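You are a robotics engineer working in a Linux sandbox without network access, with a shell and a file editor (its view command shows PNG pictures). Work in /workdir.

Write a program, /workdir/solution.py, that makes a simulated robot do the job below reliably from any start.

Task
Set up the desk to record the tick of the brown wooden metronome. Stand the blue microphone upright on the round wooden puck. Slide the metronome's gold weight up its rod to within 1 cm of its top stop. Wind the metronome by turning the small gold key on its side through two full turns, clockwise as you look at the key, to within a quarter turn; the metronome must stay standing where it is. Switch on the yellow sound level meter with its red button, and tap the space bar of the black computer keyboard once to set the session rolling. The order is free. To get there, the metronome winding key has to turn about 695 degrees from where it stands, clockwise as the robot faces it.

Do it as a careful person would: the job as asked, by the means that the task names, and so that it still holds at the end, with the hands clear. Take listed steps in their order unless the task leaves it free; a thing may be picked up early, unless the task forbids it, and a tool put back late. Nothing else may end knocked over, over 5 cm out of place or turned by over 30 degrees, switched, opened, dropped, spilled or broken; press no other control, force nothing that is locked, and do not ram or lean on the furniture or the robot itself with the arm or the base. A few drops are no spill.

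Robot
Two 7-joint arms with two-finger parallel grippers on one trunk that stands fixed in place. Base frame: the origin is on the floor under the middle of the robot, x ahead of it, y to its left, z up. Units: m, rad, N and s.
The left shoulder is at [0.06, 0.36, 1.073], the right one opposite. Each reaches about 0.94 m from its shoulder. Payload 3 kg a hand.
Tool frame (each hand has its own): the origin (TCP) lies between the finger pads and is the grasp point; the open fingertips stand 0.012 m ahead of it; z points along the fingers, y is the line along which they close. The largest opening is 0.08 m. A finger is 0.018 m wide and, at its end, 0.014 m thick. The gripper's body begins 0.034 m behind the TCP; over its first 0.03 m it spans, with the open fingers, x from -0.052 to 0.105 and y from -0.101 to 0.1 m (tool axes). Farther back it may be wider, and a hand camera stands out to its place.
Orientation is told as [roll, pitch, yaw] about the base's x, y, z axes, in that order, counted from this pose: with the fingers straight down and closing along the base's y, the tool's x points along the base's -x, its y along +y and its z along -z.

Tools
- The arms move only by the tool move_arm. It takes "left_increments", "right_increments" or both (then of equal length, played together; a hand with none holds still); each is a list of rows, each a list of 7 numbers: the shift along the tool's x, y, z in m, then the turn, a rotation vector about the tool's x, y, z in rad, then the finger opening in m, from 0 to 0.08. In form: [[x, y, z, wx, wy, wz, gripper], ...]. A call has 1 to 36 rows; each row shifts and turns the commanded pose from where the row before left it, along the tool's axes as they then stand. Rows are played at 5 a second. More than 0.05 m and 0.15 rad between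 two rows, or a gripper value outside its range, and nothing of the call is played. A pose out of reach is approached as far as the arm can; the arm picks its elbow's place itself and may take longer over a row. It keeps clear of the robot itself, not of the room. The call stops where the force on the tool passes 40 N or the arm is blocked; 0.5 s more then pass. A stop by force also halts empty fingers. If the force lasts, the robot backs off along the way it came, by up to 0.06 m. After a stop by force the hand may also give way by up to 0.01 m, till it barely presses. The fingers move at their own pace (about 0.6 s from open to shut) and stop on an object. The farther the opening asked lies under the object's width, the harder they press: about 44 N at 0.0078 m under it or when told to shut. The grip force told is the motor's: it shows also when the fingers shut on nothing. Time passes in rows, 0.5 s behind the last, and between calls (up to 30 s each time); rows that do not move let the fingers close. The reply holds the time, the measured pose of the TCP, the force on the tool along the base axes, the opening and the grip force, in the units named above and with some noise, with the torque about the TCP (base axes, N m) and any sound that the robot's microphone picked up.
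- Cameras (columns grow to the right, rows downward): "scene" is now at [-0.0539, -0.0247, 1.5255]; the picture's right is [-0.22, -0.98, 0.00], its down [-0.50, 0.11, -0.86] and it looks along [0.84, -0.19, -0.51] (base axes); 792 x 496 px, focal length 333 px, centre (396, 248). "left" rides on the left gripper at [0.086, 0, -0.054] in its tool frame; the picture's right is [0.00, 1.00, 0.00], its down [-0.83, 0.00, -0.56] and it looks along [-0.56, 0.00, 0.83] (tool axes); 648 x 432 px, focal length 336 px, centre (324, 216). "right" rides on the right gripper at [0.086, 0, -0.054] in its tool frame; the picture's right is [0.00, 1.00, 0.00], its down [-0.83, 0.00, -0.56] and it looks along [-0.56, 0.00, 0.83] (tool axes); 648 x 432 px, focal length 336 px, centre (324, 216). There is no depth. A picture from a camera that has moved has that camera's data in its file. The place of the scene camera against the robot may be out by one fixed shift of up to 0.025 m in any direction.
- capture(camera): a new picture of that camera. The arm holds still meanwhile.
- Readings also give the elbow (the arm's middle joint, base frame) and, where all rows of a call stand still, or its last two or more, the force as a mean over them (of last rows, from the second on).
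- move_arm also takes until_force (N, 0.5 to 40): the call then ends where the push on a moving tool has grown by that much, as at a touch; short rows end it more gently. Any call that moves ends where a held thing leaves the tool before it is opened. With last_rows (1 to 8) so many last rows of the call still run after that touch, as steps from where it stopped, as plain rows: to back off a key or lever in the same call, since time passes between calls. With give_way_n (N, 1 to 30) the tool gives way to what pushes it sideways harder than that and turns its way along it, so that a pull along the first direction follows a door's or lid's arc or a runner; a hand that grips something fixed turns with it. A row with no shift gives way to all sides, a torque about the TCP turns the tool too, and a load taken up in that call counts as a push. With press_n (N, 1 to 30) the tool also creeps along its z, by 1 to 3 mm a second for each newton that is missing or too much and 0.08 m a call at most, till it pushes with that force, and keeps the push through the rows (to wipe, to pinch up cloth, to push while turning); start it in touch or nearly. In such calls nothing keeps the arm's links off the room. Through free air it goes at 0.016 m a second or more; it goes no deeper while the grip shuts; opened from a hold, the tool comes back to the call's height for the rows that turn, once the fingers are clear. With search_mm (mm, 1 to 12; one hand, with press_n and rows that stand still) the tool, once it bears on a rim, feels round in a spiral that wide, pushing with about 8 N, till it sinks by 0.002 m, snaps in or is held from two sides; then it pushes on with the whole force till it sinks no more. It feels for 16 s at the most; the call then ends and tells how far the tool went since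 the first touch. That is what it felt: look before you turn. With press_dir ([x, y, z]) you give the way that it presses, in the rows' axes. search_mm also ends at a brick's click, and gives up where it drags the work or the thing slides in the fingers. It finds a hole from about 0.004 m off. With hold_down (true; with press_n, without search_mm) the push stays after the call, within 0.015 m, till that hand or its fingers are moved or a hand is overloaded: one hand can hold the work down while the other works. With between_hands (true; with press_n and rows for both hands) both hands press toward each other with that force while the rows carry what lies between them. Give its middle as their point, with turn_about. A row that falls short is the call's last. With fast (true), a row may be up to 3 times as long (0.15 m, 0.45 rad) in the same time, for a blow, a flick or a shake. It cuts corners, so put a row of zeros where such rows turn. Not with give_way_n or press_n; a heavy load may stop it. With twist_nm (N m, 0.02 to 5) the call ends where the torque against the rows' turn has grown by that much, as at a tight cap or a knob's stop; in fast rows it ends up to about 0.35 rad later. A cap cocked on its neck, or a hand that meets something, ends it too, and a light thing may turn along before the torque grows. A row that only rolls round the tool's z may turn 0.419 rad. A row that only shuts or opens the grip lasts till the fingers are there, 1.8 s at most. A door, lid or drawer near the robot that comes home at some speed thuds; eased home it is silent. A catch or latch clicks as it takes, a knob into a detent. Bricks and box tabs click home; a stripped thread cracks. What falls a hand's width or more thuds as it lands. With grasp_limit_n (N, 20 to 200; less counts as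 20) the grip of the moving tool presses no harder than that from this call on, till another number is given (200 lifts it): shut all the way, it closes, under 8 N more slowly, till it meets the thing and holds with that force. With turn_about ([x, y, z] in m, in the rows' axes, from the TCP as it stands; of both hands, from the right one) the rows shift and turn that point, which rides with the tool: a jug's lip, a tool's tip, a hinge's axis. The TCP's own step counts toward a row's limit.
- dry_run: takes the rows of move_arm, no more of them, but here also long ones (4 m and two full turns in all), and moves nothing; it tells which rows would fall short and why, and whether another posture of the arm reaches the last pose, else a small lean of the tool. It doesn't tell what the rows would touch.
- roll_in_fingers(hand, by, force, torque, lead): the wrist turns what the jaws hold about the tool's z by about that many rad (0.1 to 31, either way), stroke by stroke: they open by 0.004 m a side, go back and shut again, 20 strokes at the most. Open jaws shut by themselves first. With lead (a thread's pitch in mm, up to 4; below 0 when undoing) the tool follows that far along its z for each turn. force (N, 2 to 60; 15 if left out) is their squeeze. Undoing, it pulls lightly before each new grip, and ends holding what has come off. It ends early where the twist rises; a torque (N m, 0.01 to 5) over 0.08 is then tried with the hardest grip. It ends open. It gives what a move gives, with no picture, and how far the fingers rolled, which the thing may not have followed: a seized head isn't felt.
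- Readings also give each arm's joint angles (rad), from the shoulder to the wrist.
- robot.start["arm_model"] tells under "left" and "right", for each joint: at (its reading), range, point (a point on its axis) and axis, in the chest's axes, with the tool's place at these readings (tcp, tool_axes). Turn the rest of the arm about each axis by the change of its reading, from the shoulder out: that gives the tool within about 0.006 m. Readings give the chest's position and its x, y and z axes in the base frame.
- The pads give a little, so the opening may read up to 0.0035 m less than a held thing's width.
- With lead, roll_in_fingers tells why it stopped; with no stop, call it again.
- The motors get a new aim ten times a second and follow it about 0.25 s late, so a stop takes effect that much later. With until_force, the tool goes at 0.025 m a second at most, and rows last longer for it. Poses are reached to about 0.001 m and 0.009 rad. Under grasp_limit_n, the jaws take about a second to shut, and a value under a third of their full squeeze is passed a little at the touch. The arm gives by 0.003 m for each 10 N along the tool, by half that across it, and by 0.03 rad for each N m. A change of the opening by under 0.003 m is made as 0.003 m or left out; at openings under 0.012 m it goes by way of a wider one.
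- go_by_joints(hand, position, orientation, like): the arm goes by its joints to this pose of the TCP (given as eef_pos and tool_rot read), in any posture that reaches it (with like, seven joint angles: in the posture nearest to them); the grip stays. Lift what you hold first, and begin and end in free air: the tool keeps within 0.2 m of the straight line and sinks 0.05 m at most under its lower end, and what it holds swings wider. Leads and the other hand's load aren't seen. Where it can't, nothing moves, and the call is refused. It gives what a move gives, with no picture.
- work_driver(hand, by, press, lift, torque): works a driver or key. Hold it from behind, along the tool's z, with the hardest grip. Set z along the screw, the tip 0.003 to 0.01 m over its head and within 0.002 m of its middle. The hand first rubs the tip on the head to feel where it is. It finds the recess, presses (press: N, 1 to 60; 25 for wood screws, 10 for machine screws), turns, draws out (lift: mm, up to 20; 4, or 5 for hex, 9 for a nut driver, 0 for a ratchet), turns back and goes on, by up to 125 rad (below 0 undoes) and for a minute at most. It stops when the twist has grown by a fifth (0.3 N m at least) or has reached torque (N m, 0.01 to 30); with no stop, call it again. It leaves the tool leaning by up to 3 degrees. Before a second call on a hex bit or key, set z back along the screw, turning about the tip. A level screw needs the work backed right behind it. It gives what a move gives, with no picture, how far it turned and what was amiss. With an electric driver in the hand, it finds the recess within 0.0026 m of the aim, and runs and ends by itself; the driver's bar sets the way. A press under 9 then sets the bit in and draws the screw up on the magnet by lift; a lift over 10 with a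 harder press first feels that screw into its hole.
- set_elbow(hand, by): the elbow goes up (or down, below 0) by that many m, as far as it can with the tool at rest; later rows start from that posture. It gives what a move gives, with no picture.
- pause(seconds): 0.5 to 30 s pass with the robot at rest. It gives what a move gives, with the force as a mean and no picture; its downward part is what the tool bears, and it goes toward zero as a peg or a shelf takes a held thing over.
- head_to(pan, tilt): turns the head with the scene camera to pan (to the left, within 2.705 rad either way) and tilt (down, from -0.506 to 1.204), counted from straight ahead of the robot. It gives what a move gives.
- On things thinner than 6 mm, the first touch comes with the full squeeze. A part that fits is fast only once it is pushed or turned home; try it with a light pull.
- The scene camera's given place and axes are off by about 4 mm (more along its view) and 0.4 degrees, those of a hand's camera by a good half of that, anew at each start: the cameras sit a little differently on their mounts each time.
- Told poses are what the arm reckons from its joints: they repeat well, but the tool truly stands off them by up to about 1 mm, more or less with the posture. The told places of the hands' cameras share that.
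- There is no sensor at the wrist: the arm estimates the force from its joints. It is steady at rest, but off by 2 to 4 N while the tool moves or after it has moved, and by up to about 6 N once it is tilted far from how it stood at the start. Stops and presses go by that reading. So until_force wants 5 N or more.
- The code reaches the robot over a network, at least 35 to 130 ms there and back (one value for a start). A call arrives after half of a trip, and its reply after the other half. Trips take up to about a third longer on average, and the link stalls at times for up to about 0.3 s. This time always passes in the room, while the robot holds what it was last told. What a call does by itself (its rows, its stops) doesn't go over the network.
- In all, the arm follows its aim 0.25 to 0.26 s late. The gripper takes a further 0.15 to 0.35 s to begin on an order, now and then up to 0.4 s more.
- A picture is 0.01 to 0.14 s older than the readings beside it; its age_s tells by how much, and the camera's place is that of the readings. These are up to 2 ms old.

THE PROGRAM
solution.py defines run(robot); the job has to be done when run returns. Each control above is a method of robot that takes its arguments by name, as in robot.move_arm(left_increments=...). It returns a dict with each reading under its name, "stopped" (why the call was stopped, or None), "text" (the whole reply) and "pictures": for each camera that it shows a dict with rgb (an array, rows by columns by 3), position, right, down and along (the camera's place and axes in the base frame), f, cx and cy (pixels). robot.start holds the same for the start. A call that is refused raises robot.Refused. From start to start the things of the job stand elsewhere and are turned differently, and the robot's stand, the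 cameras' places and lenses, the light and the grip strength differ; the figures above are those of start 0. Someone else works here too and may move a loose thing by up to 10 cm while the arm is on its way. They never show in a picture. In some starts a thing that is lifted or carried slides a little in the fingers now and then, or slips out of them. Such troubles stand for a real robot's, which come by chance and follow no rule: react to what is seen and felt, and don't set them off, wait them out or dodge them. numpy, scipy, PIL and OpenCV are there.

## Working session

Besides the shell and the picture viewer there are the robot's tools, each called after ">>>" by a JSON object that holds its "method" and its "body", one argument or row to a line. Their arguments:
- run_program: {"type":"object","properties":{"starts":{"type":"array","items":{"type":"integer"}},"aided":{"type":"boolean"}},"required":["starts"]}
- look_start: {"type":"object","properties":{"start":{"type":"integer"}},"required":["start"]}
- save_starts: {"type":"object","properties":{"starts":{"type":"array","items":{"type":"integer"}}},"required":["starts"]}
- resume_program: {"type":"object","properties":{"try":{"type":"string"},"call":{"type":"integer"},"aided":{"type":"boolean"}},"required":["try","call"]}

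Start 0 reads:
t: 0.0
left_eef_pos: [0.5749, 0.1525, 1.0677]
left_tool_rot: [0.0, 0.0, 0.0]
left_force: [0.0, 0.0, 0.0]
left_torque: [0.0, 0.0, 0.0]
left_gripper_width: 0.0799
left_grasp_force: 0.0
left_joint angles: [0.314, 0.026, 0.068, 2.046, -0.002, 1.07, 0.384]
left_elbow: [0.1441, 0.3268, 1.3871]
right_eef_pos: [0.4898, -0.3384, 1.0735]
right_tool_rot: [0.0, 0.0, -0.002]
right_force: [0.0, 0.0, 0.0]
right_torque: [0.0, 0.0, 0.0]
right_gripper_width: 0.0799
right_grasp_force: 0.1
right_joint angles: [0.014, -0.356, 0.033, 2.442, 0.014, 1.054, 0.04]
right_elbow: [0.0269, -0.3579, 1.3981]
chest position: [-0.0001, 0.0002, 1.0731]
chest axes: [[1.0, 0.0, 0.0], [0.0, 1.0, 0.0], [0.0, 0.0, 1.0]]
head pan, tilt: [-0.22, 0.532]
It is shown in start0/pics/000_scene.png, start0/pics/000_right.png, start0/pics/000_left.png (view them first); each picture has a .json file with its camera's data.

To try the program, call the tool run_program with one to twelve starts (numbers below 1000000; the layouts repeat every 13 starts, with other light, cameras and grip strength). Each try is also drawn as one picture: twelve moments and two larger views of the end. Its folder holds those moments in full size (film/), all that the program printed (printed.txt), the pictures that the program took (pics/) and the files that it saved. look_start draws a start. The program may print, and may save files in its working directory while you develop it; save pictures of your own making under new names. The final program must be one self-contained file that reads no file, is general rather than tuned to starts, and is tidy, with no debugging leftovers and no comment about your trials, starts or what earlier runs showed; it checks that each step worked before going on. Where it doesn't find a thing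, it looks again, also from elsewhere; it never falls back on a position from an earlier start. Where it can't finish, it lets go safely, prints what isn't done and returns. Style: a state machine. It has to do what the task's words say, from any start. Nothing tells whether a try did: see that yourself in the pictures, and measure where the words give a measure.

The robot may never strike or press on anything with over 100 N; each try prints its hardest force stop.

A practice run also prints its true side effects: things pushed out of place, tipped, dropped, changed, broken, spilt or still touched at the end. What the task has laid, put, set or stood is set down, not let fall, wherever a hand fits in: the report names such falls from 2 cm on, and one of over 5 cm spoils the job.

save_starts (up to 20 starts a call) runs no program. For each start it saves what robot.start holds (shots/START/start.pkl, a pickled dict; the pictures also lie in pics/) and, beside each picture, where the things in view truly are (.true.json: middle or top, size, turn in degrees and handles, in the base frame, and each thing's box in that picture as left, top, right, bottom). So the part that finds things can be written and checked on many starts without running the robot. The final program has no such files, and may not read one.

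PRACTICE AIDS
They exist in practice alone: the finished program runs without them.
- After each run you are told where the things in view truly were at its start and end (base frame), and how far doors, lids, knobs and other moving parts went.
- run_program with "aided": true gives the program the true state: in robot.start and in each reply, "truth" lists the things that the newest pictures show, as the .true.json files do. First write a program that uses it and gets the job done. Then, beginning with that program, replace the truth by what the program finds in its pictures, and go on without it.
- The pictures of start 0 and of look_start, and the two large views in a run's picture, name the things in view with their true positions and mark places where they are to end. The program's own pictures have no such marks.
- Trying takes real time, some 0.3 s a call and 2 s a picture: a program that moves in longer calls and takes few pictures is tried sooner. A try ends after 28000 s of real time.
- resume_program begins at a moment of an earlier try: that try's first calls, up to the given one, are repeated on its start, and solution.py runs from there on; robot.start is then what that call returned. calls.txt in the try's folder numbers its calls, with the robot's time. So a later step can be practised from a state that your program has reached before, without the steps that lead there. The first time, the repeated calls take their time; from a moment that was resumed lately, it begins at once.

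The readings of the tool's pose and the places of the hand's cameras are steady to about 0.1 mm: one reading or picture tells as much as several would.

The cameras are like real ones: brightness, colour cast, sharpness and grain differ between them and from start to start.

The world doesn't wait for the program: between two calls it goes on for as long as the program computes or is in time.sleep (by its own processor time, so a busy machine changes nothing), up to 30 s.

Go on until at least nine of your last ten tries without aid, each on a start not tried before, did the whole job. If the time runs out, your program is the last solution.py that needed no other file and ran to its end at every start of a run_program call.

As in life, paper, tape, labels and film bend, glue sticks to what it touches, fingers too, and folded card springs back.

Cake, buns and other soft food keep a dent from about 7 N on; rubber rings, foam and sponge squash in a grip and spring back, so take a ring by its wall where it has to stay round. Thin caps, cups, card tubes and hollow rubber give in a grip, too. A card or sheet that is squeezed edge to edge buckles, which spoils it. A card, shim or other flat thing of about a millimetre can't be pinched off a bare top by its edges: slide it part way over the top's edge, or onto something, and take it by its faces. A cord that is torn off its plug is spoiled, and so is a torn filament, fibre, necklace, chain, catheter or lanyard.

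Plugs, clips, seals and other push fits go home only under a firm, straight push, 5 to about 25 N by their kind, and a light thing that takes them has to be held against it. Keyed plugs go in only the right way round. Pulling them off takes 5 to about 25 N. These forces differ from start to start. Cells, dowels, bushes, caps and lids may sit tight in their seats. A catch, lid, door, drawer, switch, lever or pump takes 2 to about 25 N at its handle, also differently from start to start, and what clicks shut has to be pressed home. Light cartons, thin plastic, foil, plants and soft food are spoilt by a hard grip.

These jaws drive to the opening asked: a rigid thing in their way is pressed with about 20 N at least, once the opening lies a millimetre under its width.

```bash
cd /workdir; ls -laR . | head -50; cat start0/pics/*.json; nproc; free -g; python3 -c "import cv2, scipy, numpy, sys; print(cv2.__version__, scipy.__version__, numpy.__version__, sys.version)"; pip list 2>/dev/null
```

```text
.:
total 16
drwxr-xr-x  4 agent agent 4096 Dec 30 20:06 .
drwxr-xr-x 22 root  root  4096 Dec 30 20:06 ..
drwxr-xr-x  2 agent agent 4096 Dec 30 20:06 pics
drwxr-xr-x  3 agent agent 4096 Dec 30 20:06 start0

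./pics:
total 8
drwxr-xr-x 2 agent agent 4096 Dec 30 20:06 .
drwxr-xr-x 4 agent agent 4096 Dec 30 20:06 ..

./start0:
total 12
drwxr-xr-x 3 agent agent 4096 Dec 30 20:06 .
drwxr-xr-x 4 agent agent 4096 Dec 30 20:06 ..
drwxr-xr-x 2 agent agent 4096 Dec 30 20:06 pics

./start0/pics:
total 1484
drwxr-xr-x 2 agent agent   4096 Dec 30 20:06 .
drwxr-xr-x 3 agent agent   4096 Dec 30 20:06 ..
-rw-r--r-- 1 agent agent    197 Jan  1  1970 000_left.json
-rw-r--r-- 1 agent agent 450888 Jan  1  1970 000_left.png
-rw-r--r-- 1 agent agent    193 Jan  1  1970 000_right.json
-rw-r--r-- 1 agent agent 407076 Jan  1  1970 000_right.png
-rw-r--r-- 1 agent agent    201 Jan  1  1970 000_scene.json
-rw-r--r-- 1 agent agent 631974 Jan  1  1970 000_scene.png
{"position": [0.4893, 0.1521, 1.1212], "right": [-0.0001, 1.0, -0.0006], "down": [0.8269, 0.0005, 0.5624], "along": [0.5624, -0.0005, -0.8269], "f": 336.0, "cx": 324.0, "cy": 216.0, "age_s": 0.028}{"position": [0.4039, -0.3396, 1.1274], "right": [0.001, 1.0, 0.0], "down": [0.8266, -0.0009, 0.5627], "along": [0.5627, -0.0005, -0.8266], "f": 336.0, "cx": 324.0, "cy": 216.0, "age_s": 0.033}{"position": [-0.0539, -0.0247, 1.5255], "right": [-0.2187, -0.9758, 0.0], "down": [-0.4959, 0.1112, -0.8612], "along": [0.8404, -0.1884, -0.5082], "f": 332.8, "cx": 396.0, "cy": 248.0, "age_s": 0.036}2
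               total        used        free      shared  buff/cache   available
Mem:               3           0           3           0           0           3
Swap:              0           0           0
4.12.0 1.16.1 2.3.5 3.13.15 (main, Aug  5 2026, 12:25:43) [GCC 15.3.0]
```

View /workdir/start0/pics/000_scene.png

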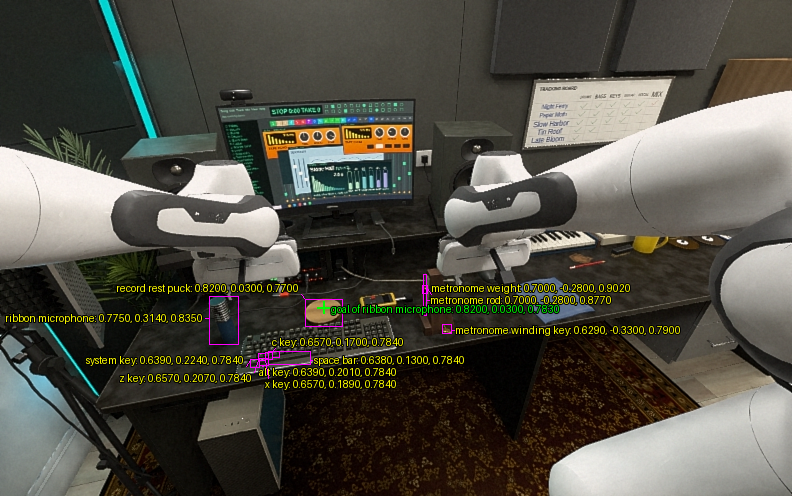

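View /workdir/start0/pics/000_right.png

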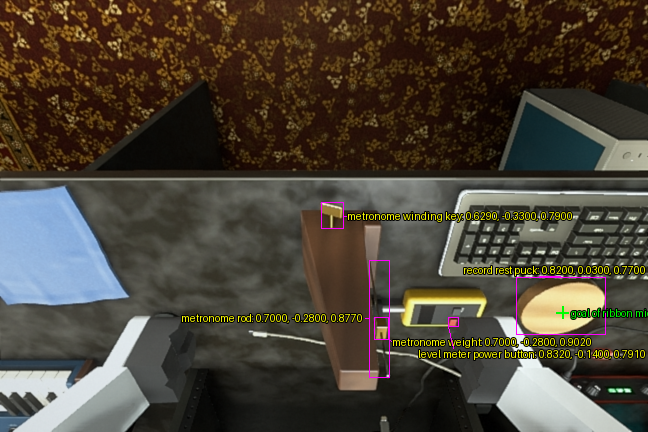

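View /workdir/start0/pics/000_left.png

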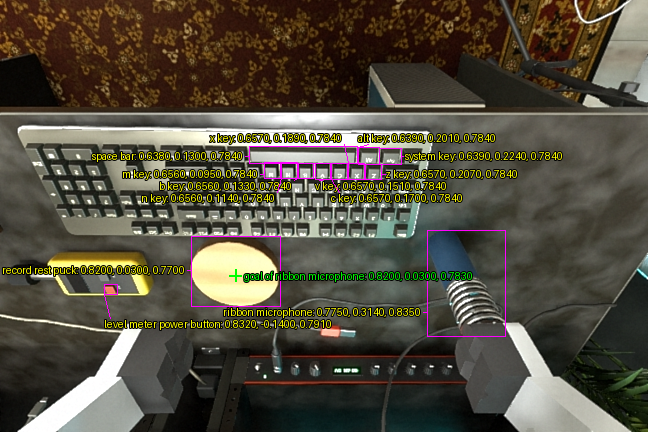

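>>> {"method": "save_starts", "body": {
  "starts": [0,1,2,3,4,5,6,7,8,9,10,11,12]
}}

```text
shots/0: start.pkl, pics/000_scene.true.json, pics/000_right.true.json, pics/000_left.true.json
shots/1: start.pkl, pics/000_scene.true.json, pics/000_right.true.json, pics/000_left.true.json
shots/2: start.pkl, pics/000_scene.true.json, pics/000_right.true.json, pics/000_left.true.json
shots/3: start.pkl, pics/000_scene.true.json, pics/000_right.true.json, pics/000_left.true.json
shots/4: start.pkl, pics/000_scene.true.json, pics/000_right.true.json, pics/000_left.true.json
shots/5: start.pkl, pics/000_scene.true.json, pics/000_right.true.json, pics/000_left.true.json
shots/6: start.pkl, pics/000_scene.true.json, pics/000_right.true.json, pics/000_left.true.json
shots/7: start.pkl, pics/000_scene.true.json, pics/000_right.true.json, pics/000_left.true.json
shots/8: start.pkl, pics/000_scene.true.json, pics/000_right.true.json, pics/000_left.true.json
shots/9: start.pkl, pics/000_scene.true.json, pics/000_right.true.json, pics/000_left.true.json
shots/10: start.pkl, pics/000_scene.true.json, pics/000_right.true.json, pics/000_left.true.json
shots/11: start.pkl, pics/000_scene.true.json, pics/000_right.true.json, pics/000_left.true.json
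shots/12: start.pkl, pics/000_scene.true.json, pics/000_right.true.json, pics/000_left.true.json
```

```bash
cd /workdir; ls -R shots/0; cat shots/0/pics/000_right.true.json; echo; cat shots/0/pics/000_left.true.json; echo; cat shots/0/pics/000_scene.true.json; python3 -c "
import pickle
d=pickle.load(open('shots/0/start.pkl','rb'))
for k,v in d.items():
    if k=='pictures':
        for c,p in v.items(): print(c,{a:(b if a!='rgb' else b.shape) for a,b in p.items()})
    else: print(k,':',v)
"
```

```text
shots/0:
pics
start.pkl

shots/0/pics:
000_left.json
000_left.png
000_left.true.json
000_right.json
000_right.png
000_right.true.json
000_scene.json
000_scene.png
000_scene.true.json
{"time_s": 0.0, "things": [{"name": "ribbon microphone", "centre": [0.775, 0.314, 0.835], "size": [0.042, 0.042, 0.151], "yaw": 64.0, "tilt": 0, "foot_top_z": [0.76, 0.911]}, {"name": "record rest puck", "centre": [0.82, 0.03, 0.77], "size": [0.12, 0.12, 0.02], "yaw": -90.0, "tilt": 0, "foot_top_z": [0.76, 0.78], "box": [516, 277, 605, 334]}, {"name": "metronome weight", "centre": [0.7, -0.28, 0.902], "handles": [[0.7, -0.278, 0.901]], "moves": "slides", "axis": [0.0, 0.0, 1.0], "now": 0.04, "shut_open": [0.0, 0.075], "box": [374, 317, 388, 339]}, {"name": "metronome winding key", "centre": [0.629, -0.33, 0.79], "handles": [[0.624, -0.33, 0.79]], "moves": "turns", "axis": [1.0, 0.0, 0.0], "pivot": [0.64, -0.33, 0.79], "now": 25.0, "shut_open": [0.0, 360.0], "box": [321, 202, 343, 228]}, {"name": "level meter power button", "centre": [0.832, -0.14, 0.791], "handles": [[0.832, -0.14, 0.794]], "moves": "slides", "axis": [0.0, 0.0, -1.0], "now": -0.0, "shut_open": [0.0, 0.003], "box": [448, 317, 458, 326]}, {"name": "space bar", "centre": [0.638, 0.13, 0.784], "handles": [[0.638, 0.13, 0.79]],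 "moves": "slides", "axis": [0.0, 0.0, -1.0], "now": -0.0, "shut_open": [0.0, 0.004]}, {"name": "metronome rod", "centre": [0.7, -0.28, 0.877], "handles": [[0.7, -0.28, 0.948]], "moves": "turns", "axis": [0.0, -1.0, 0.0], "pivot": [0.7, -0.28, 0.802], "now": 0.0, "shut_open": [0.0, 22.0], "box": [369, 260, 389, 377]}, {"name": "alt key", "centre": [0.639, 0.201, 0.784], "handles": [[0.639, 0.201, 0.79]], "moves": "slides", "axis": [0.0, 0.0, -1.0], "now": -0.0, "shut_open": [0.0, 0.004]}, {"name": "v key", "centre": [0.657, 0.151, 0.784], "handles": [[0.657, 0.151, 0.79]], "moves": "slides", "axis": [0.0, 0.0, -1.0], "now": -0.0, "shut_open": [0.0, 0.004]}, {"name": "c key", "centre": [0.657, 0.17, 0.784], "handles": [[0.657, 0.17, 0.79]], "moves": "slides", "axis": [0.0, 0.0, -1.0], "now": -0.0, "shut_open": [0.0, 0.004]}, {"name": "b key", "centre": [0.656, 0.133, 0.784], "handles": [[0.656, 0.133, 0.79]], "moves": "slides", "axis": [0.0, 0.0, -1.0], "now": -0.0, "shut_open": [0.0, 0.004]}, {"name": "x key", "centre": [0.657, 0.189, 0.784], "handles": [[0.657, 0.189, 0.79]], "moves": "slides", "axis": [0.0, 0.0, -1.0], "now": -0.0, "shut_open": [0.0, 0.004]}, {"name": "n key", "centre": [0.656, 0.114, 0.784], "handles": [[0.656, 0.114, 0.79]], "moves": "slides", "axis": [0.0, 0.0, -1.0], "now": -0.0, "shut_open": [0.0, 0.004]}, {"name": "system key", "centre": [0.639, 0.224, 0.784], "handles": [[0.639, 0.224, 0.79]], "moves": "slides", "axis": [0.0, 0.0, -1.0], "now": -0.0, "shut_open": [0.0, 0.004]}, {"name": "z key", "centre": [0.657, 0.207, 0.784], "handles": [[0.657, 0.207, 0.79]], "moves": "slides", "axis": [0.0, 0.0, -1.0], "now": -0.0, "shut_open": [0.0, 0.004]}, {"name": "m key", "centre": [0.656, 0.095, 0.784], "handles": [[0.656, 0.095, 0.79]], "moves": "slides",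 "axis": [0.0, 0.0, -1.0], "now": -0.0, "shut_open": [0.0, 0.004]}]}
{"time_s": 0.0, "things": [{"name": "ribbon microphone", "centre": [0.775, 0.314, 0.835], "size": [0.042, 0.042, 0.151], "yaw": 64.0, "tilt": 0, "foot_top_z": [0.76, 0.911], "box": [427, 230, 505, 336]}, {"name": "record rest puck", "centre": [0.82, 0.03, 0.77], "size": [0.12, 0.12, 0.02], "yaw": -90.0, "tilt": 0, "foot_top_z": [0.76, 0.78], "box": [191, 236, 280, 306]}, {"name": "metronome weight", "centre": [0.7, -0.28, 0.902], "handles": [[0.7, -0.278, 0.901]], "moves": "slides", "axis": [0.0, 0.0, 1.0], "now": 0.04, "shut_open": [0.0, 0.075]}, {"name": "metronome winding key", "centre": [0.629, -0.33, 0.79], "handles": [[0.624, -0.33, 0.79]], "moves": "turns", "axis": [1.0, 0.0, 0.0], "pivot": [0.64, -0.33, 0.79], "now": 25.0, "shut_open": [0.0, 360.0]}, {"name": "level meter power button", "centre": [0.832, -0.14, 0.791], "handles": [[0.832, -0.14, 0.794]], "moves": "slides", "axis": [0.0, 0.0, -1.0], "now": -0.0, "shut_open": [0.0, 0.003], "box": [104, 284, 117, 294]}, {"name": "space bar", "centre": [0.638, 0.13, 0.784], "handles": [[0.638, 0.13, 0.79]], "moves": "slides", "axis": [0.0, 0.0, -1.0], "now": -0.0, "shut_open": [0.0, 0.004], "box": [249, 146, 357, 163]}, {"name": "metronome rod", "centre": [0.7, -0.28, 0.877], "handles": [[0.7, -0.28, 0.948]], "moves": "turns", "axis": [0.0, -1.0, 0.0], "pivot": [0.7, -0.28, 0.802], "now": 0.0, "shut_open": [0.0, 22.0]}, {"name": "alt key", "centre": [0.639, 0.201, 0.784], "handles": [[0.639, 0.201, 0.79]], "moves": "slides", "axis": [0.0, 0.0, -1.0], "now": -0.0, "shut_open": [0.0, 0.004], "box": [358, 147, 379, 164]}, {"name": "v key", "centre": [0.657, 0.151, 0.784], "handles": [[0.657, 0.151, 0.79]], "moves": "slides", "axis": [0.0, 0.0, -1.0], "now":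 -0.0, "shut_open": [0.0, 0.004], "box": [315, 163, 330, 179]}, {"name": "c key", "centre": [0.657, 0.17, 0.784], "handles": [[0.657, 0.17, 0.79]], "moves": "slides", "axis": [0.0, 0.0, -1.0], "now": -0.0, "shut_open": [0.0, 0.004], "box": [331, 163, 347, 179]}, {"name": "b key", "centre": [0.656, 0.133, 0.784], "handles": [[0.656, 0.133, 0.79]], "moves": "slides", "axis": [0.0, 0.0, -1.0], "now": -0.0, "shut_open": [0.0, 0.004], "box": [298, 163, 313, 178]}, {"name": "x key", "centre": [0.657, 0.189, 0.784], "handles": [[0.657, 0.189, 0.79]], "moves": "slides", "axis": [0.0, 0.0, -1.0], "now": -0.0, "shut_open": [0.0, 0.004], "box": [348, 163, 364, 179]}, {"name": "n key", "centre": [0.656, 0.114, 0.784], "handles": [[0.656, 0.114, 0.79]], "moves": "slides", "axis": [0.0, 0.0, -1.0], "now": -0.0, "shut_open": [0.0, 0.004], "box": [281, 162, 297, 178]}, {"name": "system key", "centre": [0.639, 0.224, 0.784], "handles": [[0.639, 0.224, 0.79]], "moves": "slides", "axis": [0.0, 0.0, -1.0], "now": -0.0, "shut_open": [0.0, 0.004], "box": [379, 148, 401, 164]}, {"name": "z key", "centre": [0.657, 0.207, 0.784], "handles": [[0.657, 0.207, 0.79]], "moves": "slides", "axis": [0.0, 0.0, -1.0], "now": -0.0, "shut_open": [0.0, 0.004], "box": [365, 164, 381, 179]}, {"name": "m key", "centre": [0.656, 0.095, 0.784], "handles": [[0.656, 0.095, 0.79]], "moves": "slides", "axis": [0.0, 0.0, -1.0], "now": -0.0, "shut_open": [0.0, 0.004], "box": [264, 162, 280, 178]}]}
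{"time_s": 0.0, "things": [{"name": "ribbon microphone", "centre": [0.775, 0.314, 0.835], "size": [0.042, 0.042, 0.151], "yaw": 64.0, "tilt": 0, "foot_top_z": [0.76, 0.911], "box": [209, 296, 238, 344]}, {"name": "record rest puck", "centre": [0.82, 0.03, 0.77], "size": [0.12, 0.12, 0.02], "yaw": -90.0, "tilt": 0, "foot_top_z": [0.76, 0.78], "box": [305, 299, 342, 326]}, {"name": "metronome weight", "centre": [0.7, -0.28, 0.902], "handles": [[0.7, -0.278, 0.901]], "moves": "slides", "axis": [0.0, 0.0, 1.0], "now": 0.04, "shut_open": [0.0, 0.075], "box": [422, 285, 427, 293]}, {"name": "metronome winding key", "centre": [0.629, -0.33, 0.79], "handles": [[0.624, -0.33, 0.79]], "moves": "turns", "axis": [1.0, 0.0, 0.0], "pivot": [0.64, -0.33, 0.79], "now": 25.0, "shut_open": [0.0, 360.0], "box": [442, 324, 451, 333]}, {"name": "level meter power button", "centre": [0.832, -0.14, 0.791], "handles": [[0.832, -0.14, 0.794]], "moves": "slides", "axis": [0.0, 0.0, -1.0], "now": -0.0, "shut_open": [0.0, 0.003]}, {"name": "space bar", "centre": [0.638, 0.13, 0.784], "handles": [[0.638, 0.13, 0.79]], "moves": "slides", "axis": [0.0, 0.0, -1.0], "now": -0.0, "shut_open": [0.0, 0.004], "box": [268, 351, 310, 364]}, {"name": "metronome rod", "centre": [0.7, -0.28, 0.877], "handles": [[0.7, -0.28, 0.948]], "moves": "turns", "axis": [0.0, -1.0, 0.0], "pivot": [0.7, -0.28, 0.802], "now": 0.0, "shut_open": [0.0, 22.0], "box": [423, 274, 426, 315]}, {"name": "alt key", "centre": [0.639, 0.201, 0.784], "handles": [[0.639, 0.201, 0.79]], "moves": "slides", "axis": [0.0, 0.0, -1.0], "now": -0.0, "shut_open": [0.0, 0.004], "box": [259, 358, 268, 365]}, {"name": "v key", "centre": [0.657, 0.151, 0.784], "handles": [[0.657, 0.151, 0.79]], "moves": "slides", "axis": [0.0, 0.0, -1.0], "now": -0.0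, "shut_open": [0.0, 0.004]}, {"name": "c key", "centre": [0.657, 0.17, 0.784], "handles": [[0.657, 0.17, 0.79]], "moves": "slides", "axis": [0.0, 0.0, -1.0], "now": -0.0, "shut_open": [0.0, 0.004], "box": [272, 351, 279, 357]}, {"name": "b key", "centre": [0.656, 0.133, 0.784], "handles": [[0.656, 0.133, 0.79]], "moves": "slides", "axis": [0.0, 0.0, -1.0], "now": -0.0, "shut_open": [0.0, 0.004]}, {"name": "x key", "centre": [0.657, 0.189, 0.784], "handles": [[0.657, 0.189, 0.79]], "moves": "slides", "axis": [0.0, 0.0, -1.0], "now": -0.0, "shut_open": [0.0, 0.004], "box": [265, 352, 272, 359]}, {"name": "n key", "centre": [0.656, 0.114, 0.784], "handles": [[0.656, 0.114, 0.79]], "moves": "slides", "axis": [0.0, 0.0, -1.0], "now": -0.0, "shut_open": [0.0, 0.004]}, {"name": "system key", "centre": [0.639, 0.224, 0.784], "handles": [[0.639, 0.224, 0.79]], "moves": "slides", "axis": [0.0, 0.0, -1.0], "now": -0.0, "shut_open": [0.0, 0.004], "box": [250, 359, 259, 367]}, {"name": "z key", "centre": [0.657, 0.207, 0.784], "handles": [[0.657, 0.207, 0.79]], "moves": "slides", "axis": [0.0, 0.0, -1.0], "now": -0.0, "shut_open": [0.0, 0.004], "box": [258, 353, 265, 360]}, {"name": "m key", "centre": [0.656, 0.095, 0.784], "handles": [[0.656, 0.095, 0.79]], "moves": "slides", "axis": [0.0, 0.0, -1.0], "now": -0.0, "shut_open": [0.0, 0.004]}]}stopped : None
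text : t: 0.0
left_eef_pos: [0.5749, 0.1525, 1.0677]
left_tool_rot: [0.0, 0.0, 0.0]
left_force: [0.0, 0.0, 0.0]
left_torque: [0.0, 0.0, 0.0]
left_gripper_width: 0.0799
left_grasp_force: 0.0
left_joint angles: [0.314, 0.026, 0.068, 2.046, -0.002, 1.07, 0.384]
left_elbow: [0.1441, 0.3268, 1.3871]
right_eef_pos: [0.4898, -0.3384, 1.0735]
right_tool_rot: [0.0, 0.0, -0.002]
right_force: [0.0, 0.0, 0.0]
right_torque: [0.0, 0.0, 0.0]
right_gripper_width: 0.0799
right_grasp_force: 0.1
right_joint angles: [0.014, -0.356, 0.033, 2.442, 0.014, 1.054, 0.04]
right_elbow: [0.0269, -0.3579, 1.3981]
chest position: [-0.0001, 0.0002, 1.0731]
chest axes: [[1.0, 0.0, 0.0], [0.0, 1.0, 0.0], [0.0, 0.0, 1.0]]
head pan, tilt: [-0.22, 0.532]
t : 0.0
left_eef_pos : [0.5749, 0.1525, 1.0677]
left_tool_rot : [0.0, 0.0, 0.0]
left_force : [0.0, 0.0, 0.0]
left_torque : [0.0, 0.0, 0.0]
left_gripper_width : 0.0799
left_grasp_force : 0.0
left_joint angles : [0.314, 0.026, 0.068, 2.046, -0.002, 1.07, 0.384]
left_elbow : [0.1441, 0.3268, 1.3871]
right_eef_pos : [0.4898, -0.3384, 1.0735]
right_tool_rot : [0.0, 0.0, -0.002]
right_force : [0.0, 0.0, 0.0]
right_torque : [0.0, 0.0, 0.0]
right_gripper_width : 0.0799
right_grasp_force : 0.1
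right_joint angles : [0.014, -0.356, 0.033, 2.442, 0.014, 1.054, 0.04]
right_elbow : [0.0269, -0.3579, 1.3981]
chest position : [-0.0001, 0.0002, 1.0731]
chest axes : [[1.0, 0.0, 0.0], [0.0, 1.0, 0.0], [0.0, 0.0, 1.0]]
head pan, tilt : [-0.22, 0.532]
scene {'position': array([-0.0539, -0.0247,  1.5255]), 'right': array([-0.2187, -0.9758,  0.    ]), 'down': array([-0.4959,  0.1112, -0.8612]), 'along': array([ 0.8404, -0.1884, -0.5082]), 'f': 332.8, 'cx': 396.0, 'cy': 248.0, 'age_s': 0.036, 'rgb': (496, 792, 3)}
right {'position': array([ 0.4039, -0.3396,  1.1274]), 'right': array([0.001, 1.   , 0.   ]), 'down': array([ 0.8266, -0.0009,  0.5627]), 'along': array([ 5.627e-01, -5.000e-04, -8.266e-01]), 'f': 336.0, 'cx': 324.0, 'cy': 216.0, 'age_s': 0.033, 'rgb': (432, 648, 3)}
left {'position': array([0.4893, 0.1521, 1.1212]), 'right': array([-1.e-04,  1.e+00, -6.e-04]), 'down': array([8.269e-01, 5.000e-04, 5.624e-01]), 'along': array([ 5.624e-01, -5.000e-04, -8.269e-01]), 'f': 336.0, 'cx': 324.0, 'cy': 216.0, 'age_s': 0.028, 'rgb': (432, 648, 3)}
arm_model : {'left': {'at': [0.31468, 0.02653, 0.06877, 2.045, -0.00192, 1.06989, 0.38415], 'range': [[-2.86234, 2.86234], [-1.72788, 1.72788], [-2.86234, 2.86234], [0.10472, 3.03687], [-2.86234, 2.86234], [-0.57596, 3.12414], [-3.64774, 2.07694]], 'point': [[0.06, 0.36, 0.0], [0.06, 0.36, 0.0], [0.068, 0.3574, 0.3159], [0.1445, 0.3266, 0.3137], [0.4935, 0.1855, 0.2018], [0.4935, 0.1855, 0.2018], [0.5751, 0.1525, 0.0948]], 'axis': [[0.0, 0.0, -1.0], [0.3094, 0.9509, 0.0], [-0.0252, 0.0082, -0.9996], [0.374, 0.9274, -0.0018], [-0.8133, 0.3289, 0.48], [0.3749, 0.9271, -0.0001], [-0.0002, 0.0002, 1.0]], 'slides': [False, False, False, False, False, False, False], 'tcp': [0.5751, 0.1525, -0.0052], 'tool_axes': [[-1.0, 0.0002, -0.0002],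 [0.0002, 1.0, -0.0002], [0.0002, -0.0002, -1.0]]}, 'right': {'at': [0.01449, -0.35517, 0.03281, 2.44137, 0.01379, 1.05453, 0.03979], 'range': [[-2.86234, 2.86234], [-1.72788, 1.72788], [-2.86234, 2.86234], [0.10472, 3.03687], [-2.86234, 2.86234], [-0.57596, 3.12414], [-3.64774, 2.07694]], 'point': [[0.06, -0.36, 0.0], [0.06, -0.36, 0.0], [-0.0499, -0.3616, 0.2963], [0.0274, -0.3578, 0.3249], [0.4018, -0.3421, 0.2074], [0.4018, -0.3421, 0.2074], [0.4898, -0.3386, 0.1005]], 'axis': [[0.0, 0.0, 1.0], [-0.0146, 0.9999, 0.0], [-0.3478, -0.0051, 0.9376], [-0.0454, 0.9989, -0.0114], [0.8694, 0.0339, -0.493], [-0.0386, 0.9993, 0.0006], [0.0007, 0.0006, -1.0]], 'slides': [False, False, False, False, False, False, False], 'tcp': [0.4899, -0.3386, 0.0005], 'tool_axes': [[-1.0, 0.0012, -0.0007], [0.0012, 1.0, 0.0006], [0.0007, 0.0006, -1.0]]}}
```

```bash
cd /workdir; cat > show.py <<'E'
import json,pickle,sys
for s in sys.argv[1:]:
    d=pickle.load(open(f'shots/{s}/start.pkl','rb'))
    T={}
    for c in ['scene','left','right']:
        for t in json.load(open(f'shots/{s}/pics/000_{c}.true.json'))['things']: T[t['name']]=t
    print('==',s,d['left_eef_pos'],d['left_tool_rot'],d['right_eef_pos'],d['right_tool_rot'],d['chest position'],d['head pan, tilt'],[ (c,p['f'],p['rgb'].shape) for c,p in d['pictures'].items()], d['pictures']['scene']['position'])
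    for n,t in T.items():
        if n.endswith(' key') and 'winding' not in n and n!='system key': continue
        print('   ',n,{k:v for k,v in t.items() if k not in('name','box','moves','shut_open')})
E
python3 show.py 0 1 2 3 4 5 6 7 8 9 10 11 12
python3 - <<'E'
from PIL import Image
for c in ['scene','left','right']:
    ims=[Image.open(f'/workdir/shots/{s}/pics/000_{c}.png') for s in range(13)]
    print(c,[i.size for i in ims])
E
```

```text
== 0 [0.5749, 0.1525, 1.0677] [0.0, 0.0, 0.0] [0.4898, -0.3384, 1.0735] [0.0, 0.0, -0.002] [-0.0001, 0.0002, 1.0731] [-0.22, 0.532] [('scene', 332.8, (496, 792, 3)), ('right', 336.0, (432, 648, 3)), ('left', 336.0, (432, 648, 3))] [-0.0539 -0.0247  1.5255]
    ribbon microphone {'centre': [0.775, 0.314, 0.835], 'size': [0.042, 0.042, 0.151], 'yaw': 64.0, 'tilt': 0, 'foot_top_z': [0.76, 0.911]}
    record rest puck {'centre': [0.82, 0.03, 0.77], 'size': [0.12, 0.12, 0.02], 'yaw': -90.0, 'tilt': 0, 'foot_top_z': [0.76, 0.78]}
    metronome weight {'centre': [0.7, -0.28, 0.902], 'handles': [[0.7, -0.278, 0.901]], 'axis': [0.0, 0.0, 1.0], 'now': 0.04}
    metronome winding key {'centre': [0.629, -0.33, 0.79], 'handles': [[0.624, -0.33, 0.79]], 'axis': [1.0, 0.0, 0.0], 'pivot': [0.64, -0.33, 0.79], 'now': 25.0}
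    level meter power button {'centre': [0.832, -0.14, 0.791], 'handles': [[0.832, -0.14, 0.794]], 'axis': [0.0, 0.0, -1.0], 'now': -0.0}
    space bar {'centre': [0.638, 0.13, 0.784], 'handles': [[0.638, 0.13, 0.79]], 'axis': [0.0, 0.0, -1.0], 'now': -0.0}
    metronome rod {'centre': [0.7, -0.28, 0.877], 'handles': [[0.7, -0.28, 0.948]], 'axis': [0.0, -1.0, 0.0], 'pivot': [0.7, -0.28, 0.802], 'now': 0.0}
    system key {'centre': [0.639, 0.224, 0.784], 'handles': [[0.639, 0.224, 0.79]], 'axis': [0.0, 0.0, -1.0], 'now': -0.0}
== 1 [0.5683, 0.2105, 1.1186] [0.0, -0.002, -0.001] [0.486, -0.28, 1.1166] [0.0, 0.0, 0.0] [-0.0, 0.0001, 1.0729] [-0.281, 0.648] [('scene', 361.5, (496, 792, 3)), ('right', 336.0, (432, 648, 3)), ('left', 336.0, (432, 648, 3))] [-0.0605 -0.0298  1.5128]
    ribbon microphone {'centre': [0.896, 0.307, 0.835], 'size': [0.042, 0.042, 0.151], 'yaw': 137.0, 'tilt': 0, 'foot_top_z': [0.76, 0.911]}
    record rest puck {'centre': [0.898, 0.084, 0.77], 'size': [0.12, 0.12, 0.02], 'yaw': 72.0, 'tilt': 0, 'foot_top_z': [0.76, 0.78]}
    metronome weight {'centre': [0.75, -0.23, 0.902], 'handles': [[0.75, -0.228, 0.901]], 'axis': [0.0, 0.0, 1.0], 'now': 0.04}
    metronome winding key {'centre': [0.679, -0.28, 0.79], 'handles': [[0.674, -0.28, 0.79]], 'axis': [1.0, 0.0, 0.0], 'pivot': [0.69, -0.28, 0.79], 'now': 25.0}
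    level meter power button {'centre': [0.882, -0.09, 0.791], 'handles': [[0.882, -0.09, 0.794]], 'axis': [0.0, 0.0, -1.0], 'now': -0.0}
    space bar {'centre': [0.688, 0.18, 0.784], 'handles': [[0.688, 0.18, 0.79]], 'axis': [0.0, 0.0, -1.0], 'now': -0.0}
    metronome rod {'centre': [0.75, -0.23, 0.877], 'handles': [[0.75, -0.23, 0.948]], 'axis': [0.0, -1.0, 0.0], 'pivot': [0.75, -0.23, 0.802], 'now': 0.0}
    system key {'centre': [0.689, 0.274, 0.784], 'handles': [[0.689, 0.274, 0.79]], 'axis': [0.0, 0.0, -1.0], 'now': -0.0}
== 2 [0.632, 0.1962, 1.0917] [0.0, 0.0, 0.0] [0.5324, -0.3187, 1.1184] [0.0, 0.002, 0.0] [0.0001, 0.0001, 1.073] [0.202, 0.827] [('scene', 390.4, (496, 792, 3)), ('right', 336.0, (432, 648, 3)), ('left', 336.0, (432, 648, 3))] [-0.0689  0.0194  1.4943]
    ribbon microphone {'centre': [0.74, 0.408, 0.835], 'size': [0.042, 0.042, 0.151], 'yaw': 83.0, 'tilt': 0, 'foot_top_z': [0.76, 0.911]}
    record rest puck {'centre': [0.87, 0.08, 0.77], 'size': [0.12, 0.12, 0.02], 'yaw': -90.0, 'tilt': 0, 'foot_top_z': [0.76, 0.78]}
    metronome weight {'centre': [0.75, -0.23, 0.902], 'handles': [[0.75, -0.228, 0.901]], 'axis': [0.0, 0.0, 1.0], 'now': 0.04}
    metronome winding key {'centre': [0.679, -0.28, 0.79], 'handles': [[0.674, -0.28, 0.79]], 'axis': [1.0, 0.0, 0.0], 'pivot': [0.69, -0.28, 0.79], 'now': 25.0}
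    level meter power button {'centre': [0.882, -0.09, 0.791], 'handles': [[0.882, -0.09, 0.794]], 'axis': [0.0, 0.0, -1.0], 'now': -0.0}
    space bar {'centre': [0.688, 0.18, 0.784], 'handles': [[0.688, 0.18, 0.79]], 'axis': [0.0, 0.0, -1.0], 'now': -0.0}
== 3 [0.3907, 0.6185, 1.1084] [0.0, 0.0, 0.002] [0.4567, -0.2837, 1.1424] [0.0, 0.0, -0.002] [0.0, 0.0001, 1.073] [-0.131, 0.78] [('scene', 394.8, (496, 792, 3)), ('right', 336.0, (432, 648, 3)), ('left', 336.0, (432, 648, 3))] [-0.0646 -0.013   1.499 ]
    ribbon microphone {'centre': [0.893, 0.325, 0.835], 'size': [0.042, 0.042, 0.151], 'yaw': 82.0, 'tilt': 0, 'foot_top_z': [0.76, 0.911]}
    record rest puck {'centre': [0.87, 0.08, 0.77], 'size': [0.12, 0.12, 0.02], 'yaw': -90.0, 'tilt': 0, 'foot_top_z': [0.76, 0.78]}
    metronome weight {'centre': [0.75, -0.23, 0.902], 'handles': [[0.75, -0.228, 0.901]], 'axis': [0.0, 0.0, 1.0], 'now': 0.04}
    metronome winding key {'centre': [0.679, -0.28, 0.79], 'handles': [[0.674, -0.28, 0.79]], 'axis': [1.0, 0.0, 0.0], 'pivot': [0.69, -0.28, 0.79], 'now': 25.0}
    level meter power button {'centre': [0.882, -0.09, 0.791], 'handles': [[0.882, -0.09, 0.794]], 'axis': [0.0, 0.0, -1.0], 'now': -0.0}
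    space bar {'centre': [0.688, 0.18, 0.784], 'handles': [[0.688, 0.18, 0.79]], 'axis': [0.0, 0.0, -1.0], 'now': -0.0}
    pop filter {'centre': [0.619, 0.753, 1.114], 'handles': [[0.62, 0.753, 1.182]], 'axis': [0.0, 0.0, -1.0], 'pivot': [0.592, 0.753, 1.033], 'now': 0.0}
    left shield wing {'centre': [0.591, 0.955, 1.044], 'handles': [[0.507, 0.925, 1.036]], 'axis': [0.0, 0.0, -1.0], 'pivot': [0.674, 0.999, 1.212], 'now': 0.0}
    metronome rod {'centre': [0.75, -0.23, 0.877], 'handles': [[0.75, -0.23, 0.948]], 'axis': [0.0, -1.0, 0.0], 'pivot': [0.75, -0.23, 0.802], 'now': 0.0}
    metronome {'centre': [0.75, -0.269, 0.86], 'size': [0.11, 0.102, 0.2], 'yaw': 180.0, 'tilt': 0, 'foot_top_z': [0.76, 0.96]}
    piano volume knob {'centre': [0.348, 0.851, 0.741], 'handles': [[0.348, 0.851, 0.743]], 'axis': [0.0, 0.0, -1.0], 'pivot': [0.348, 0.851, 0.733], 'now': 135.0}
== 4 [0.6702, 0.1424, 1.1375] [0.0, 0.002, 0.0] [0.5139, -0.3419, 1.1575] [0.0, -0.002, 0.0] [-0.0, 0.0, 1.0729] [-0.361, 0.574] [('scene', 296.5, (496, 792, 3)), ('right', 336.0, (432, 648, 3)), ('left', 336.0, (432, 648, 3))] [-0.06   -0.0392  1.5209]
    ribbon microphone {'centre': [0.793, 0.218, 0.835], 'size': [0.042, 0.042, 0.151], 'yaw': -168.0, 'tilt': 0, 'foot_top_z': [0.76, 0.911]}
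    record rest puck {'centre': [0.77, 0.08, 0.77], 'size': [0.12, 0.12, 0.02], 'yaw': -90.0, 'tilt': 0, 'foot_top_z': [0.76, 0.78]}
    metronome weight {'centre': [0.65, -0.23, 0.902], 'handles': [[0.65, -0.228, 0.901]], 'axis': [0.0, 0.0, 1.0], 'now': 0.04}
    metronome winding key {'centre': [0.579, -0.28, 0.79], 'handles': [[0.574, -0.28, 0.79]], 'axis': [1.0, 0.0, 0.0], 'pivot': [0.59, -0.28, 0.79], 'now': 25.0}
    level meter power button {'centre': [0.782, -0.09, 0.791], 'handles': [[0.782, -0.09, 0.794]], 'axis': [0.0, 0.0, -1.0], 'now': -0.0}
    space bar {'centre': [0.588, 0.18, 0.784], 'handles': [[0.588, 0.18, 0.79]], 'axis': [0.0, 0.0, -1.0], 'now': -0.0}
    metronome rod {'centre': [0.65, -0.23, 0.877], 'handles': [[0.65, -0.23, 0.948]], 'axis': [0.0, -1.0, 0.0], 'pivot': [0.65, -0.23, 0.802], 'now': 0.0}
== 5 [0.6319, 0.1384, 1.0981] [0.0, 0.0, 0.0] [0.5833, -0.3851, 1.1212] [0.0, 0.0, 0.0] [0.0002, -0.0, 1.0731] [-0.019, 0.757] [('scene', 374.7, (496, 792, 3)), ('right', 336.0, (432, 648, 3)), ('left', 336.0, (432, 648, 3))] [-0.0623 -0.0019  1.5014]
    ribbon microphone {'centre': [0.771, 0.17, 0.835], 'size': [0.042, 0.042, 0.151], 'yaw': -4.0, 'tilt': 0, 'foot_top_z': [0.76, 0.911]}
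    record rest puck {'centre': [0.783, 0.032, 0.77], 'size': [0.12, 0.12, 0.02], 'yaw': 92.0, 'tilt': 0, 'foot_top_z': [0.76, 0.78]}
    metronome weight {'centre': [0.65, -0.23, 0.902], 'handles': [[0.65, -0.228, 0.901]], 'axis': [0.0, 0.0, 1.0], 'now': 0.04}
    metronome winding key {'centre': [0.579, -0.28, 0.79], 'handles': [[0.574, -0.28, 0.79]], 'axis': [1.0, 0.0, 0.0], 'pivot': [0.59, -0.28, 0.79], 'now': 25.0}
    level meter power button {'centre': [0.782, -0.09, 0.791], 'handles': [[0.782, -0.09, 0.794]], 'axis': [0.0, 0.0, -1.0], 'now': -0.0}
    space bar {'centre': [0.588, 0.18, 0.784], 'handles': [[0.588, 0.18, 0.79]], 'axis': [0.0, 0.0, -1.0], 'now': -0.0}
    metronome rod {'centre': [0.65, -0.23, 0.877], 'handles': [[0.65, -0.23, 0.948]], 'axis': [0.0, -1.0, 0.0], 'pivot': [0.65, -0.23, 0.802], 'now': 0.0}
== 6 [0.626, 0.1657, 1.1685] [0.0, 0.0, 0.0] [0.5367, -0.3069, 1.1363] [0.0, 0.0, 0.0] [0.0002, -0.0001, 1.073] [-0.222, 0.958] [('scene', 305.7, (496, 792, 3)), ('right', 336.0, (432, 648, 3)), ('left', 336.0, (432, 648, 3))] [-0.0789 -0.0192  1.4823]
    ribbon microphone {'centre': [0.781, 0.218, 0.835], 'size': [0.042, 0.042, 0.151], 'yaw': -123.0, 'tilt': 0, 'foot_top_z': [0.76, 0.911]}
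    record rest puck {'centre': [0.77, 0.08, 0.77], 'size': [0.12, 0.12, 0.02], 'yaw': -90.0, 'tilt': 0, 'foot_top_z': [0.76, 0.78]}
    metronome weight {'centre': [0.65, -0.23, 0.902], 'handles': [[0.65, -0.228, 0.901]], 'axis': [0.0, 0.0, 1.0], 'now': 0.04}
    metronome winding key {'centre': [0.579, -0.28, 0.79], 'handles': [[0.574, -0.28, 0.79]], 'axis': [1.0, 0.0, 0.0], 'pivot': [0.59, -0.28, 0.79], 'now': 25.0}
    level meter power button {'centre': [0.782, -0.09, 0.791], 'handles': [[0.782, -0.09, 0.794]], 'axis': [0.0, 0.0, -1.0], 'now': -0.0}
    space bar {'centre': [0.588, 0.18, 0.784], 'handles': [[0.588, 0.18, 0.79]], 'axis': [0.0, 0.0, -1.0], 'now': -0.0}
    metronome rod {'centre': [0.65, -0.23, 0.877], 'handles': [[0.65, -0.23, 0.948]], 'axis': [0.0, -1.0, 0.0], 'pivot': [0.65, -0.23, 0.802], 'now': 0.0}
    metronome {'centre': [0.65, -0.269, 0.86], 'size': [0.11, 0.102, 0.2], 'yaw': 180.0, 'tilt': 0, 'foot_top_z': [0.76, 0.96]}
== 7 [0.6648, 0.1847, 1.1254] [0.0, 0.0, 0.0] [0.5034, -0.3001, 1.1542] [0.0, 0.0, -0.002] [-0.0001, -0.0001, 1.073] [0.23, 0.906] [('scene', 407.0, (496, 792, 3)), ('right', 336.0, (432, 648, 3)), ('left', 336.0, (432, 648, 3))] [-0.0749  0.0209  1.487 ]
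    ribbon microphone {'centre': [0.79, 0.388, 0.835], 'size': [0.042, 0.042, 0.151], 'yaw': 78.0, 'tilt': 0, 'foot_top_z': [0.76, 0.911]}
    record rest puck {'centre': [0.77, 0.08, 0.77], 'size': [0.12, 0.12, 0.02], 'yaw': -90.0, 'tilt': 0, 'foot_top_z': [0.76, 0.78]}
    metronome weight {'centre': [0.65, -0.23, 0.902], 'handles': [[0.65, -0.228, 0.901]], 'axis': [0.0, 0.0, 1.0], 'now': 0.04}
    metronome winding key {'centre': [0.579, -0.28, 0.79], 'handles': [[0.574, -0.28, 0.79]], 'axis': [1.0, 0.0, 0.0], 'pivot': [0.59, -0.28, 0.79], 'now': 25.0}
    level meter power button {'centre': [0.782, -0.09, 0.791], 'handles': [[0.782, -0.09, 0.794]], 'axis': [0.0, 0.0, -1.0], 'now': -0.0}
    space bar {'centre': [0.588, 0.18, 0.784], 'handles': [[0.588, 0.18, 0.79]], 'axis': [0.0, 0.0, -1.0], 'now': -0.0}
    metronome rod {'centre': [0.65, -0.23, 0.877], 'handles': [[0.65, -0.23, 0.948]], 'axis': [0.0, -1.0, 0.0], 'pivot': [0.65, -0.23, 0.802], 'now': 0.0}
== 8 [0.6315, 0.1684, 1.1079] [0.0, 0.0, 0.0] [0.4615, -0.2962, 1.1132] [0.0, 0.0, 0.002] [-0.0001, -0.0, 1.073] [0.283, 0.979] [('scene', 335.6, (496, 792, 3)), ('right', 336.0, (432, 648, 3)), ('left', 336.0, (432, 648, 3))] [-0.0818  0.0238  1.4804]
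    ribbon microphone {'centre': [0.628, 0.367, 0.835], 'size': [0.042, 0.042, 0.151], 'yaw': -175.0, 'tilt': 0, 'foot_top_z': [0.76, 0.911]}
    record rest puck {'centre': [0.77, 0.08, 0.77], 'size': [0.12, 0.12, 0.02], 'yaw': -90.0, 'tilt': 0, 'foot_top_z': [0.76, 0.78]}
    metronome weight {'centre': [0.65, -0.23, 0.902], 'handles': [[0.65, -0.228, 0.901]], 'axis': [0.0, 0.0, 1.0], 'now': 0.04}
    metronome winding key {'centre': [0.579, -0.28, 0.79], 'handles': [[0.574, -0.28, 0.79]], 'axis': [1.0, 0.0, 0.0], 'pivot': [0.59, -0.28, 0.79], 'now': 25.0}
    level meter power button {'centre': [0.782, -0.09, 0.791], 'handles': [[0.782, -0.09, 0.794]], 'axis': [0.0, 0.0, -1.0], 'now': -0.0}
    space bar {'centre': [0.588, 0.18, 0.784], 'handles': [[0.588, 0.18, 0.79]], 'axis': [0.0, 0.0, -1.0], 'now': -0.0}
    metronome rod {'centre': [0.65, -0.23, 0.877], 'handles': [[0.65, -0.23, 0.948]], 'axis': [0.0, -1.0, 0.0], 'pivot': [0.65, -0.23, 0.802], 'now': 0.0}
== 9 [0.5337, 0.1381, 1.0792] [-0.002, 0.0, 0.002] [0.4317, -0.3057, 1.1627] [-0.002, 0.002, 0.0] [0.0, 0.0, 1.0728] [-0.103, 0.808] [('scene', 299.4, (496, 792, 3)), ('right', 336.0, (432, 648, 3)), ('left', 336.0, (432, 648, 3))] [-0.0661 -0.0102  1.4963]
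    ribbon microphone {'centre': [0.8, 0.211, 0.835], 'size': [0.042, 0.042, 0.151], 'yaw': -93.0, 'tilt': 0, 'foot_top_z': [0.76, 0.911]}
    record rest puck {'centre': [0.82, 0.03, 0.77], 'size': [0.12, 0.12, 0.02], 'yaw': -90.0, 'tilt': 0, 'foot_top_z': [0.76, 0.78]}
    metronome weight {'centre': [0.7, -0.28, 0.902], 'handles': [[0.7, -0.278, 0.901]], 'axis': [0.0, 0.0, 1.0], 'now': 0.04}
    metronome winding key {'centre': [0.629, -0.33, 0.79], 'handles': [[0.624, -0.33, 0.79]], 'axis': [1.0, 0.0, 0.0], 'pivot': [0.64, -0.33, 0.79], 'now': 25.0}
    level meter power button {'centre': [0.832, -0.14, 0.791], 'handles': [[0.832, -0.14, 0.794]], 'axis': [0.0, 0.0, -1.0], 'now': -0.0}
    space bar {'centre': [0.638, 0.13, 0.784], 'handles': [[0.638, 0.13, 0.79]], 'axis': [0.0, 0.0, -1.0], 'now': -0.0}
    system key {'centre': [0.639, 0.224, 0.784], 'handles': [[0.639, 0.224, 0.79]], 'axis': [0.0, 0.0, -1.0], 'now': -0.0}
== 10 [0.6389, 0.2256, 1.0907] [0.0, 0.0, 0.0] [0.5367, -0.3183, 1.1429] [0.0, 0.0, 0.0] [0.0001, -0.0002, 1.073] [0.22, 0.74] [('scene', 356.9, (496, 792, 3)), ('right', 336.0, (432, 648, 3)), ('left', 336.0, (432, 648, 3))] [-0.0638  0.0224  1.5031]
    ribbon microphone {'centre': [0.799, 0.213, 0.835], 'size': [0.042, 0.042, 0.151], 'yaw': 74.0, 'tilt': 0, 'foot_top_z': [0.76, 0.911]}
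    record rest puck {'centre': [0.77, 0.08, 0.77], 'size': [0.12, 0.12, 0.02], 'yaw': -90.0, 'tilt': 0, 'foot_top_z': [0.76, 0.78]}
    metronome weight {'centre': [0.65, -0.23, 0.902], 'handles': [[0.65, -0.228, 0.901]], 'axis': [0.0, 0.0, 1.0], 'now': 0.04}
    metronome winding key {'centre': [0.579, -0.28, 0.79], 'handles': [[0.574, -0.28, 0.79]], 'axis': [1.0, 0.0, 0.0], 'pivot': [0.59, -0.28, 0.79], 'now': 25.0}
    level meter power button {'centre': [0.782, -0.09, 0.791], 'handles': [[0.782, -0.09, 0.794]], 'axis': [0.0, 0.0, -1.0], 'now': -0.0}
    space bar {'centre': [0.588, 0.18, 0.784], 'handles': [[0.588, 0.18, 0.79]], 'axis': [0.0, 0.0, -1.0], 'now': -0.0}
    metronome rod {'centre': [0.65, -0.23, 0.877], 'handles': [[0.65, -0.23, 0.948]], 'axis': [0.0, -1.0, 0.0], 'pivot': [0.65, -0.23, 0.802], 'now': 0.0}
== 11 [0.584, 0.1121, 1.1303] [0.0, 0.002, 0.0] [0.5833, -0.2909, 1.1102] [0.0, 0.0, -0.002] [-0.0001, -0.0, 1.0729] [-0.138, 0.531] [('scene', 317.5, (496, 792, 3)), ('right', 336.0, (432, 648, 3)), ('left', 336.0, (432, 648, 3))] [-0.0522 -0.0156  1.5257]
    ribbon microphone {'centre': [0.837, 0.349, 0.835], 'size': [0.042, 0.042, 0.151], 'yaw': 13.0, 'tilt': 0, 'foot_top_z': [0.76, 0.911]}
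    record rest puck {'centre': [0.862, 0.023, 0.77], 'size': [0.12, 0.12, 0.02], 'yaw': 84.0, 'tilt': 0, 'foot_top_z': [0.76, 0.78]}
    metronome weight {'centre': [0.7, -0.28, 0.902], 'handles': [[0.7, -0.278, 0.901]], 'axis': [0.0, 0.0, 1.0], 'now': 0.04}
    metronome winding key {'centre': [0.629, -0.33, 0.79], 'handles': [[0.624, -0.33, 0.79]], 'axis': [1.0, 0.0, 0.0], 'pivot': [0.64, -0.33, 0.79], 'now': 25.0}
    level meter power button {'centre': [0.832, -0.14, 0.791], 'handles': [[0.832, -0.14, 0.794]], 'axis': [0.0, 0.0, -1.0], 'now': -0.0}
    space bar {'centre': [0.638, 0.13, 0.784], 'handles': [[0.638, 0.13, 0.79]], 'axis': [0.0, 0.0, -1.0], 'now': -0.0}
    metronome rod {'centre': [0.7, -0.28, 0.877], 'handles': [[0.7, -0.28, 0.948]], 'axis': [0.0, -1.0, 0.0], 'pivot': [0.7, -0.28, 0.802], 'now': 0.0}
    metronome {'centre': [0.7, -0.319, 0.86], 'size': [0.11, 0.102, 0.2], 'yaw': 180.0, 'tilt': 0, 'foot_top_z': [0.76, 0.96]}
== 12 [0.5325, 0.1265, 1.0927] [0.0, 0.0, 0.0] [0.5244, -0.4033, 1.0671] [0.0, 0.0, 0.0] [-0.0001, 0.0, 1.0732] [0.052, 0.695] [('scene', 363.6, (496, 792, 3)), ('right', 336.0, (432, 648, 3)), ('left', 336.0, (432, 648, 3))] [-0.0588  0.0054  1.5078]
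    ribbon microphone {'centre': [0.844, 0.287, 0.835], 'size': [0.042, 0.042, 0.151], 'yaw': 146.0, 'tilt': 0, 'foot_top_z': [0.76, 0.911]}
    record rest puck {'centre': [0.82, 0.03, 0.77], 'size': [0.12, 0.12, 0.02], 'yaw': -90.0, 'tilt': 0, 'foot_top_z': [0.76, 0.78]}
    metronome weight {'centre': [0.7, -0.28, 0.902], 'handles': [[0.7, -0.278, 0.901]], 'axis': [0.0, 0.0, 1.0], 'now': 0.04}
    metronome winding key {'centre': [0.629, -0.33, 0.79], 'handles': [[0.624, -0.33, 0.79]], 'axis': [1.0, 0.0, 0.0], 'pivot': [0.64, -0.33, 0.79], 'now': 25.0}
    level meter power button {'centre': [0.832, -0.14, 0.791], 'handles': [[0.832, -0.14, 0.794]], 'axis': [0.0, 0.0, -1.0], 'now': -0.0}
    space bar {'centre': [0.638, 0.13, 0.784], 'handles': [[0.638, 0.13, 0.79]], 'axis': [0.0, 0.0, -1.0], 'now': -0.0}
    metronome rod {'centre': [0.7, -0.28, 0.877], 'handles': [[0.7, -0.28, 0.948]], 'axis': [0.0, -1.0, 0.0], 'pivot': [0.7, -0.28, 0.802], 'now': 0.0}
    metronome {'centre': [0.7, -0.319, 0.86], 'size': [0.11, 0.102, 0.2], 'yaw': 180.0, 'tilt': 0, 'foot_top_z': [0.76, 0.96]}
scene [(792, 496), (792, 496), (792, 496), (792, 496), (792, 496), (792, 496), (792, 496), (792, 496), (792, 496), (792, 496), (792, 496), (792, 496), (792, 496)]
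left [(648, 432), (648, 432), (648, 432), (648, 432), (648, 432), (648, 432), (648, 432), (648, 432), (648, 432), (648, 432), (648, 432), (648, 432), (648, 432)]
right [(648, 432), (648, 432), (648, 432), (648, 432), (648, 432), (648, 432), (648, 432), (648, 432), (648, 432), (648, 432), (648, 432), (648, 432), (648, 432)]
```

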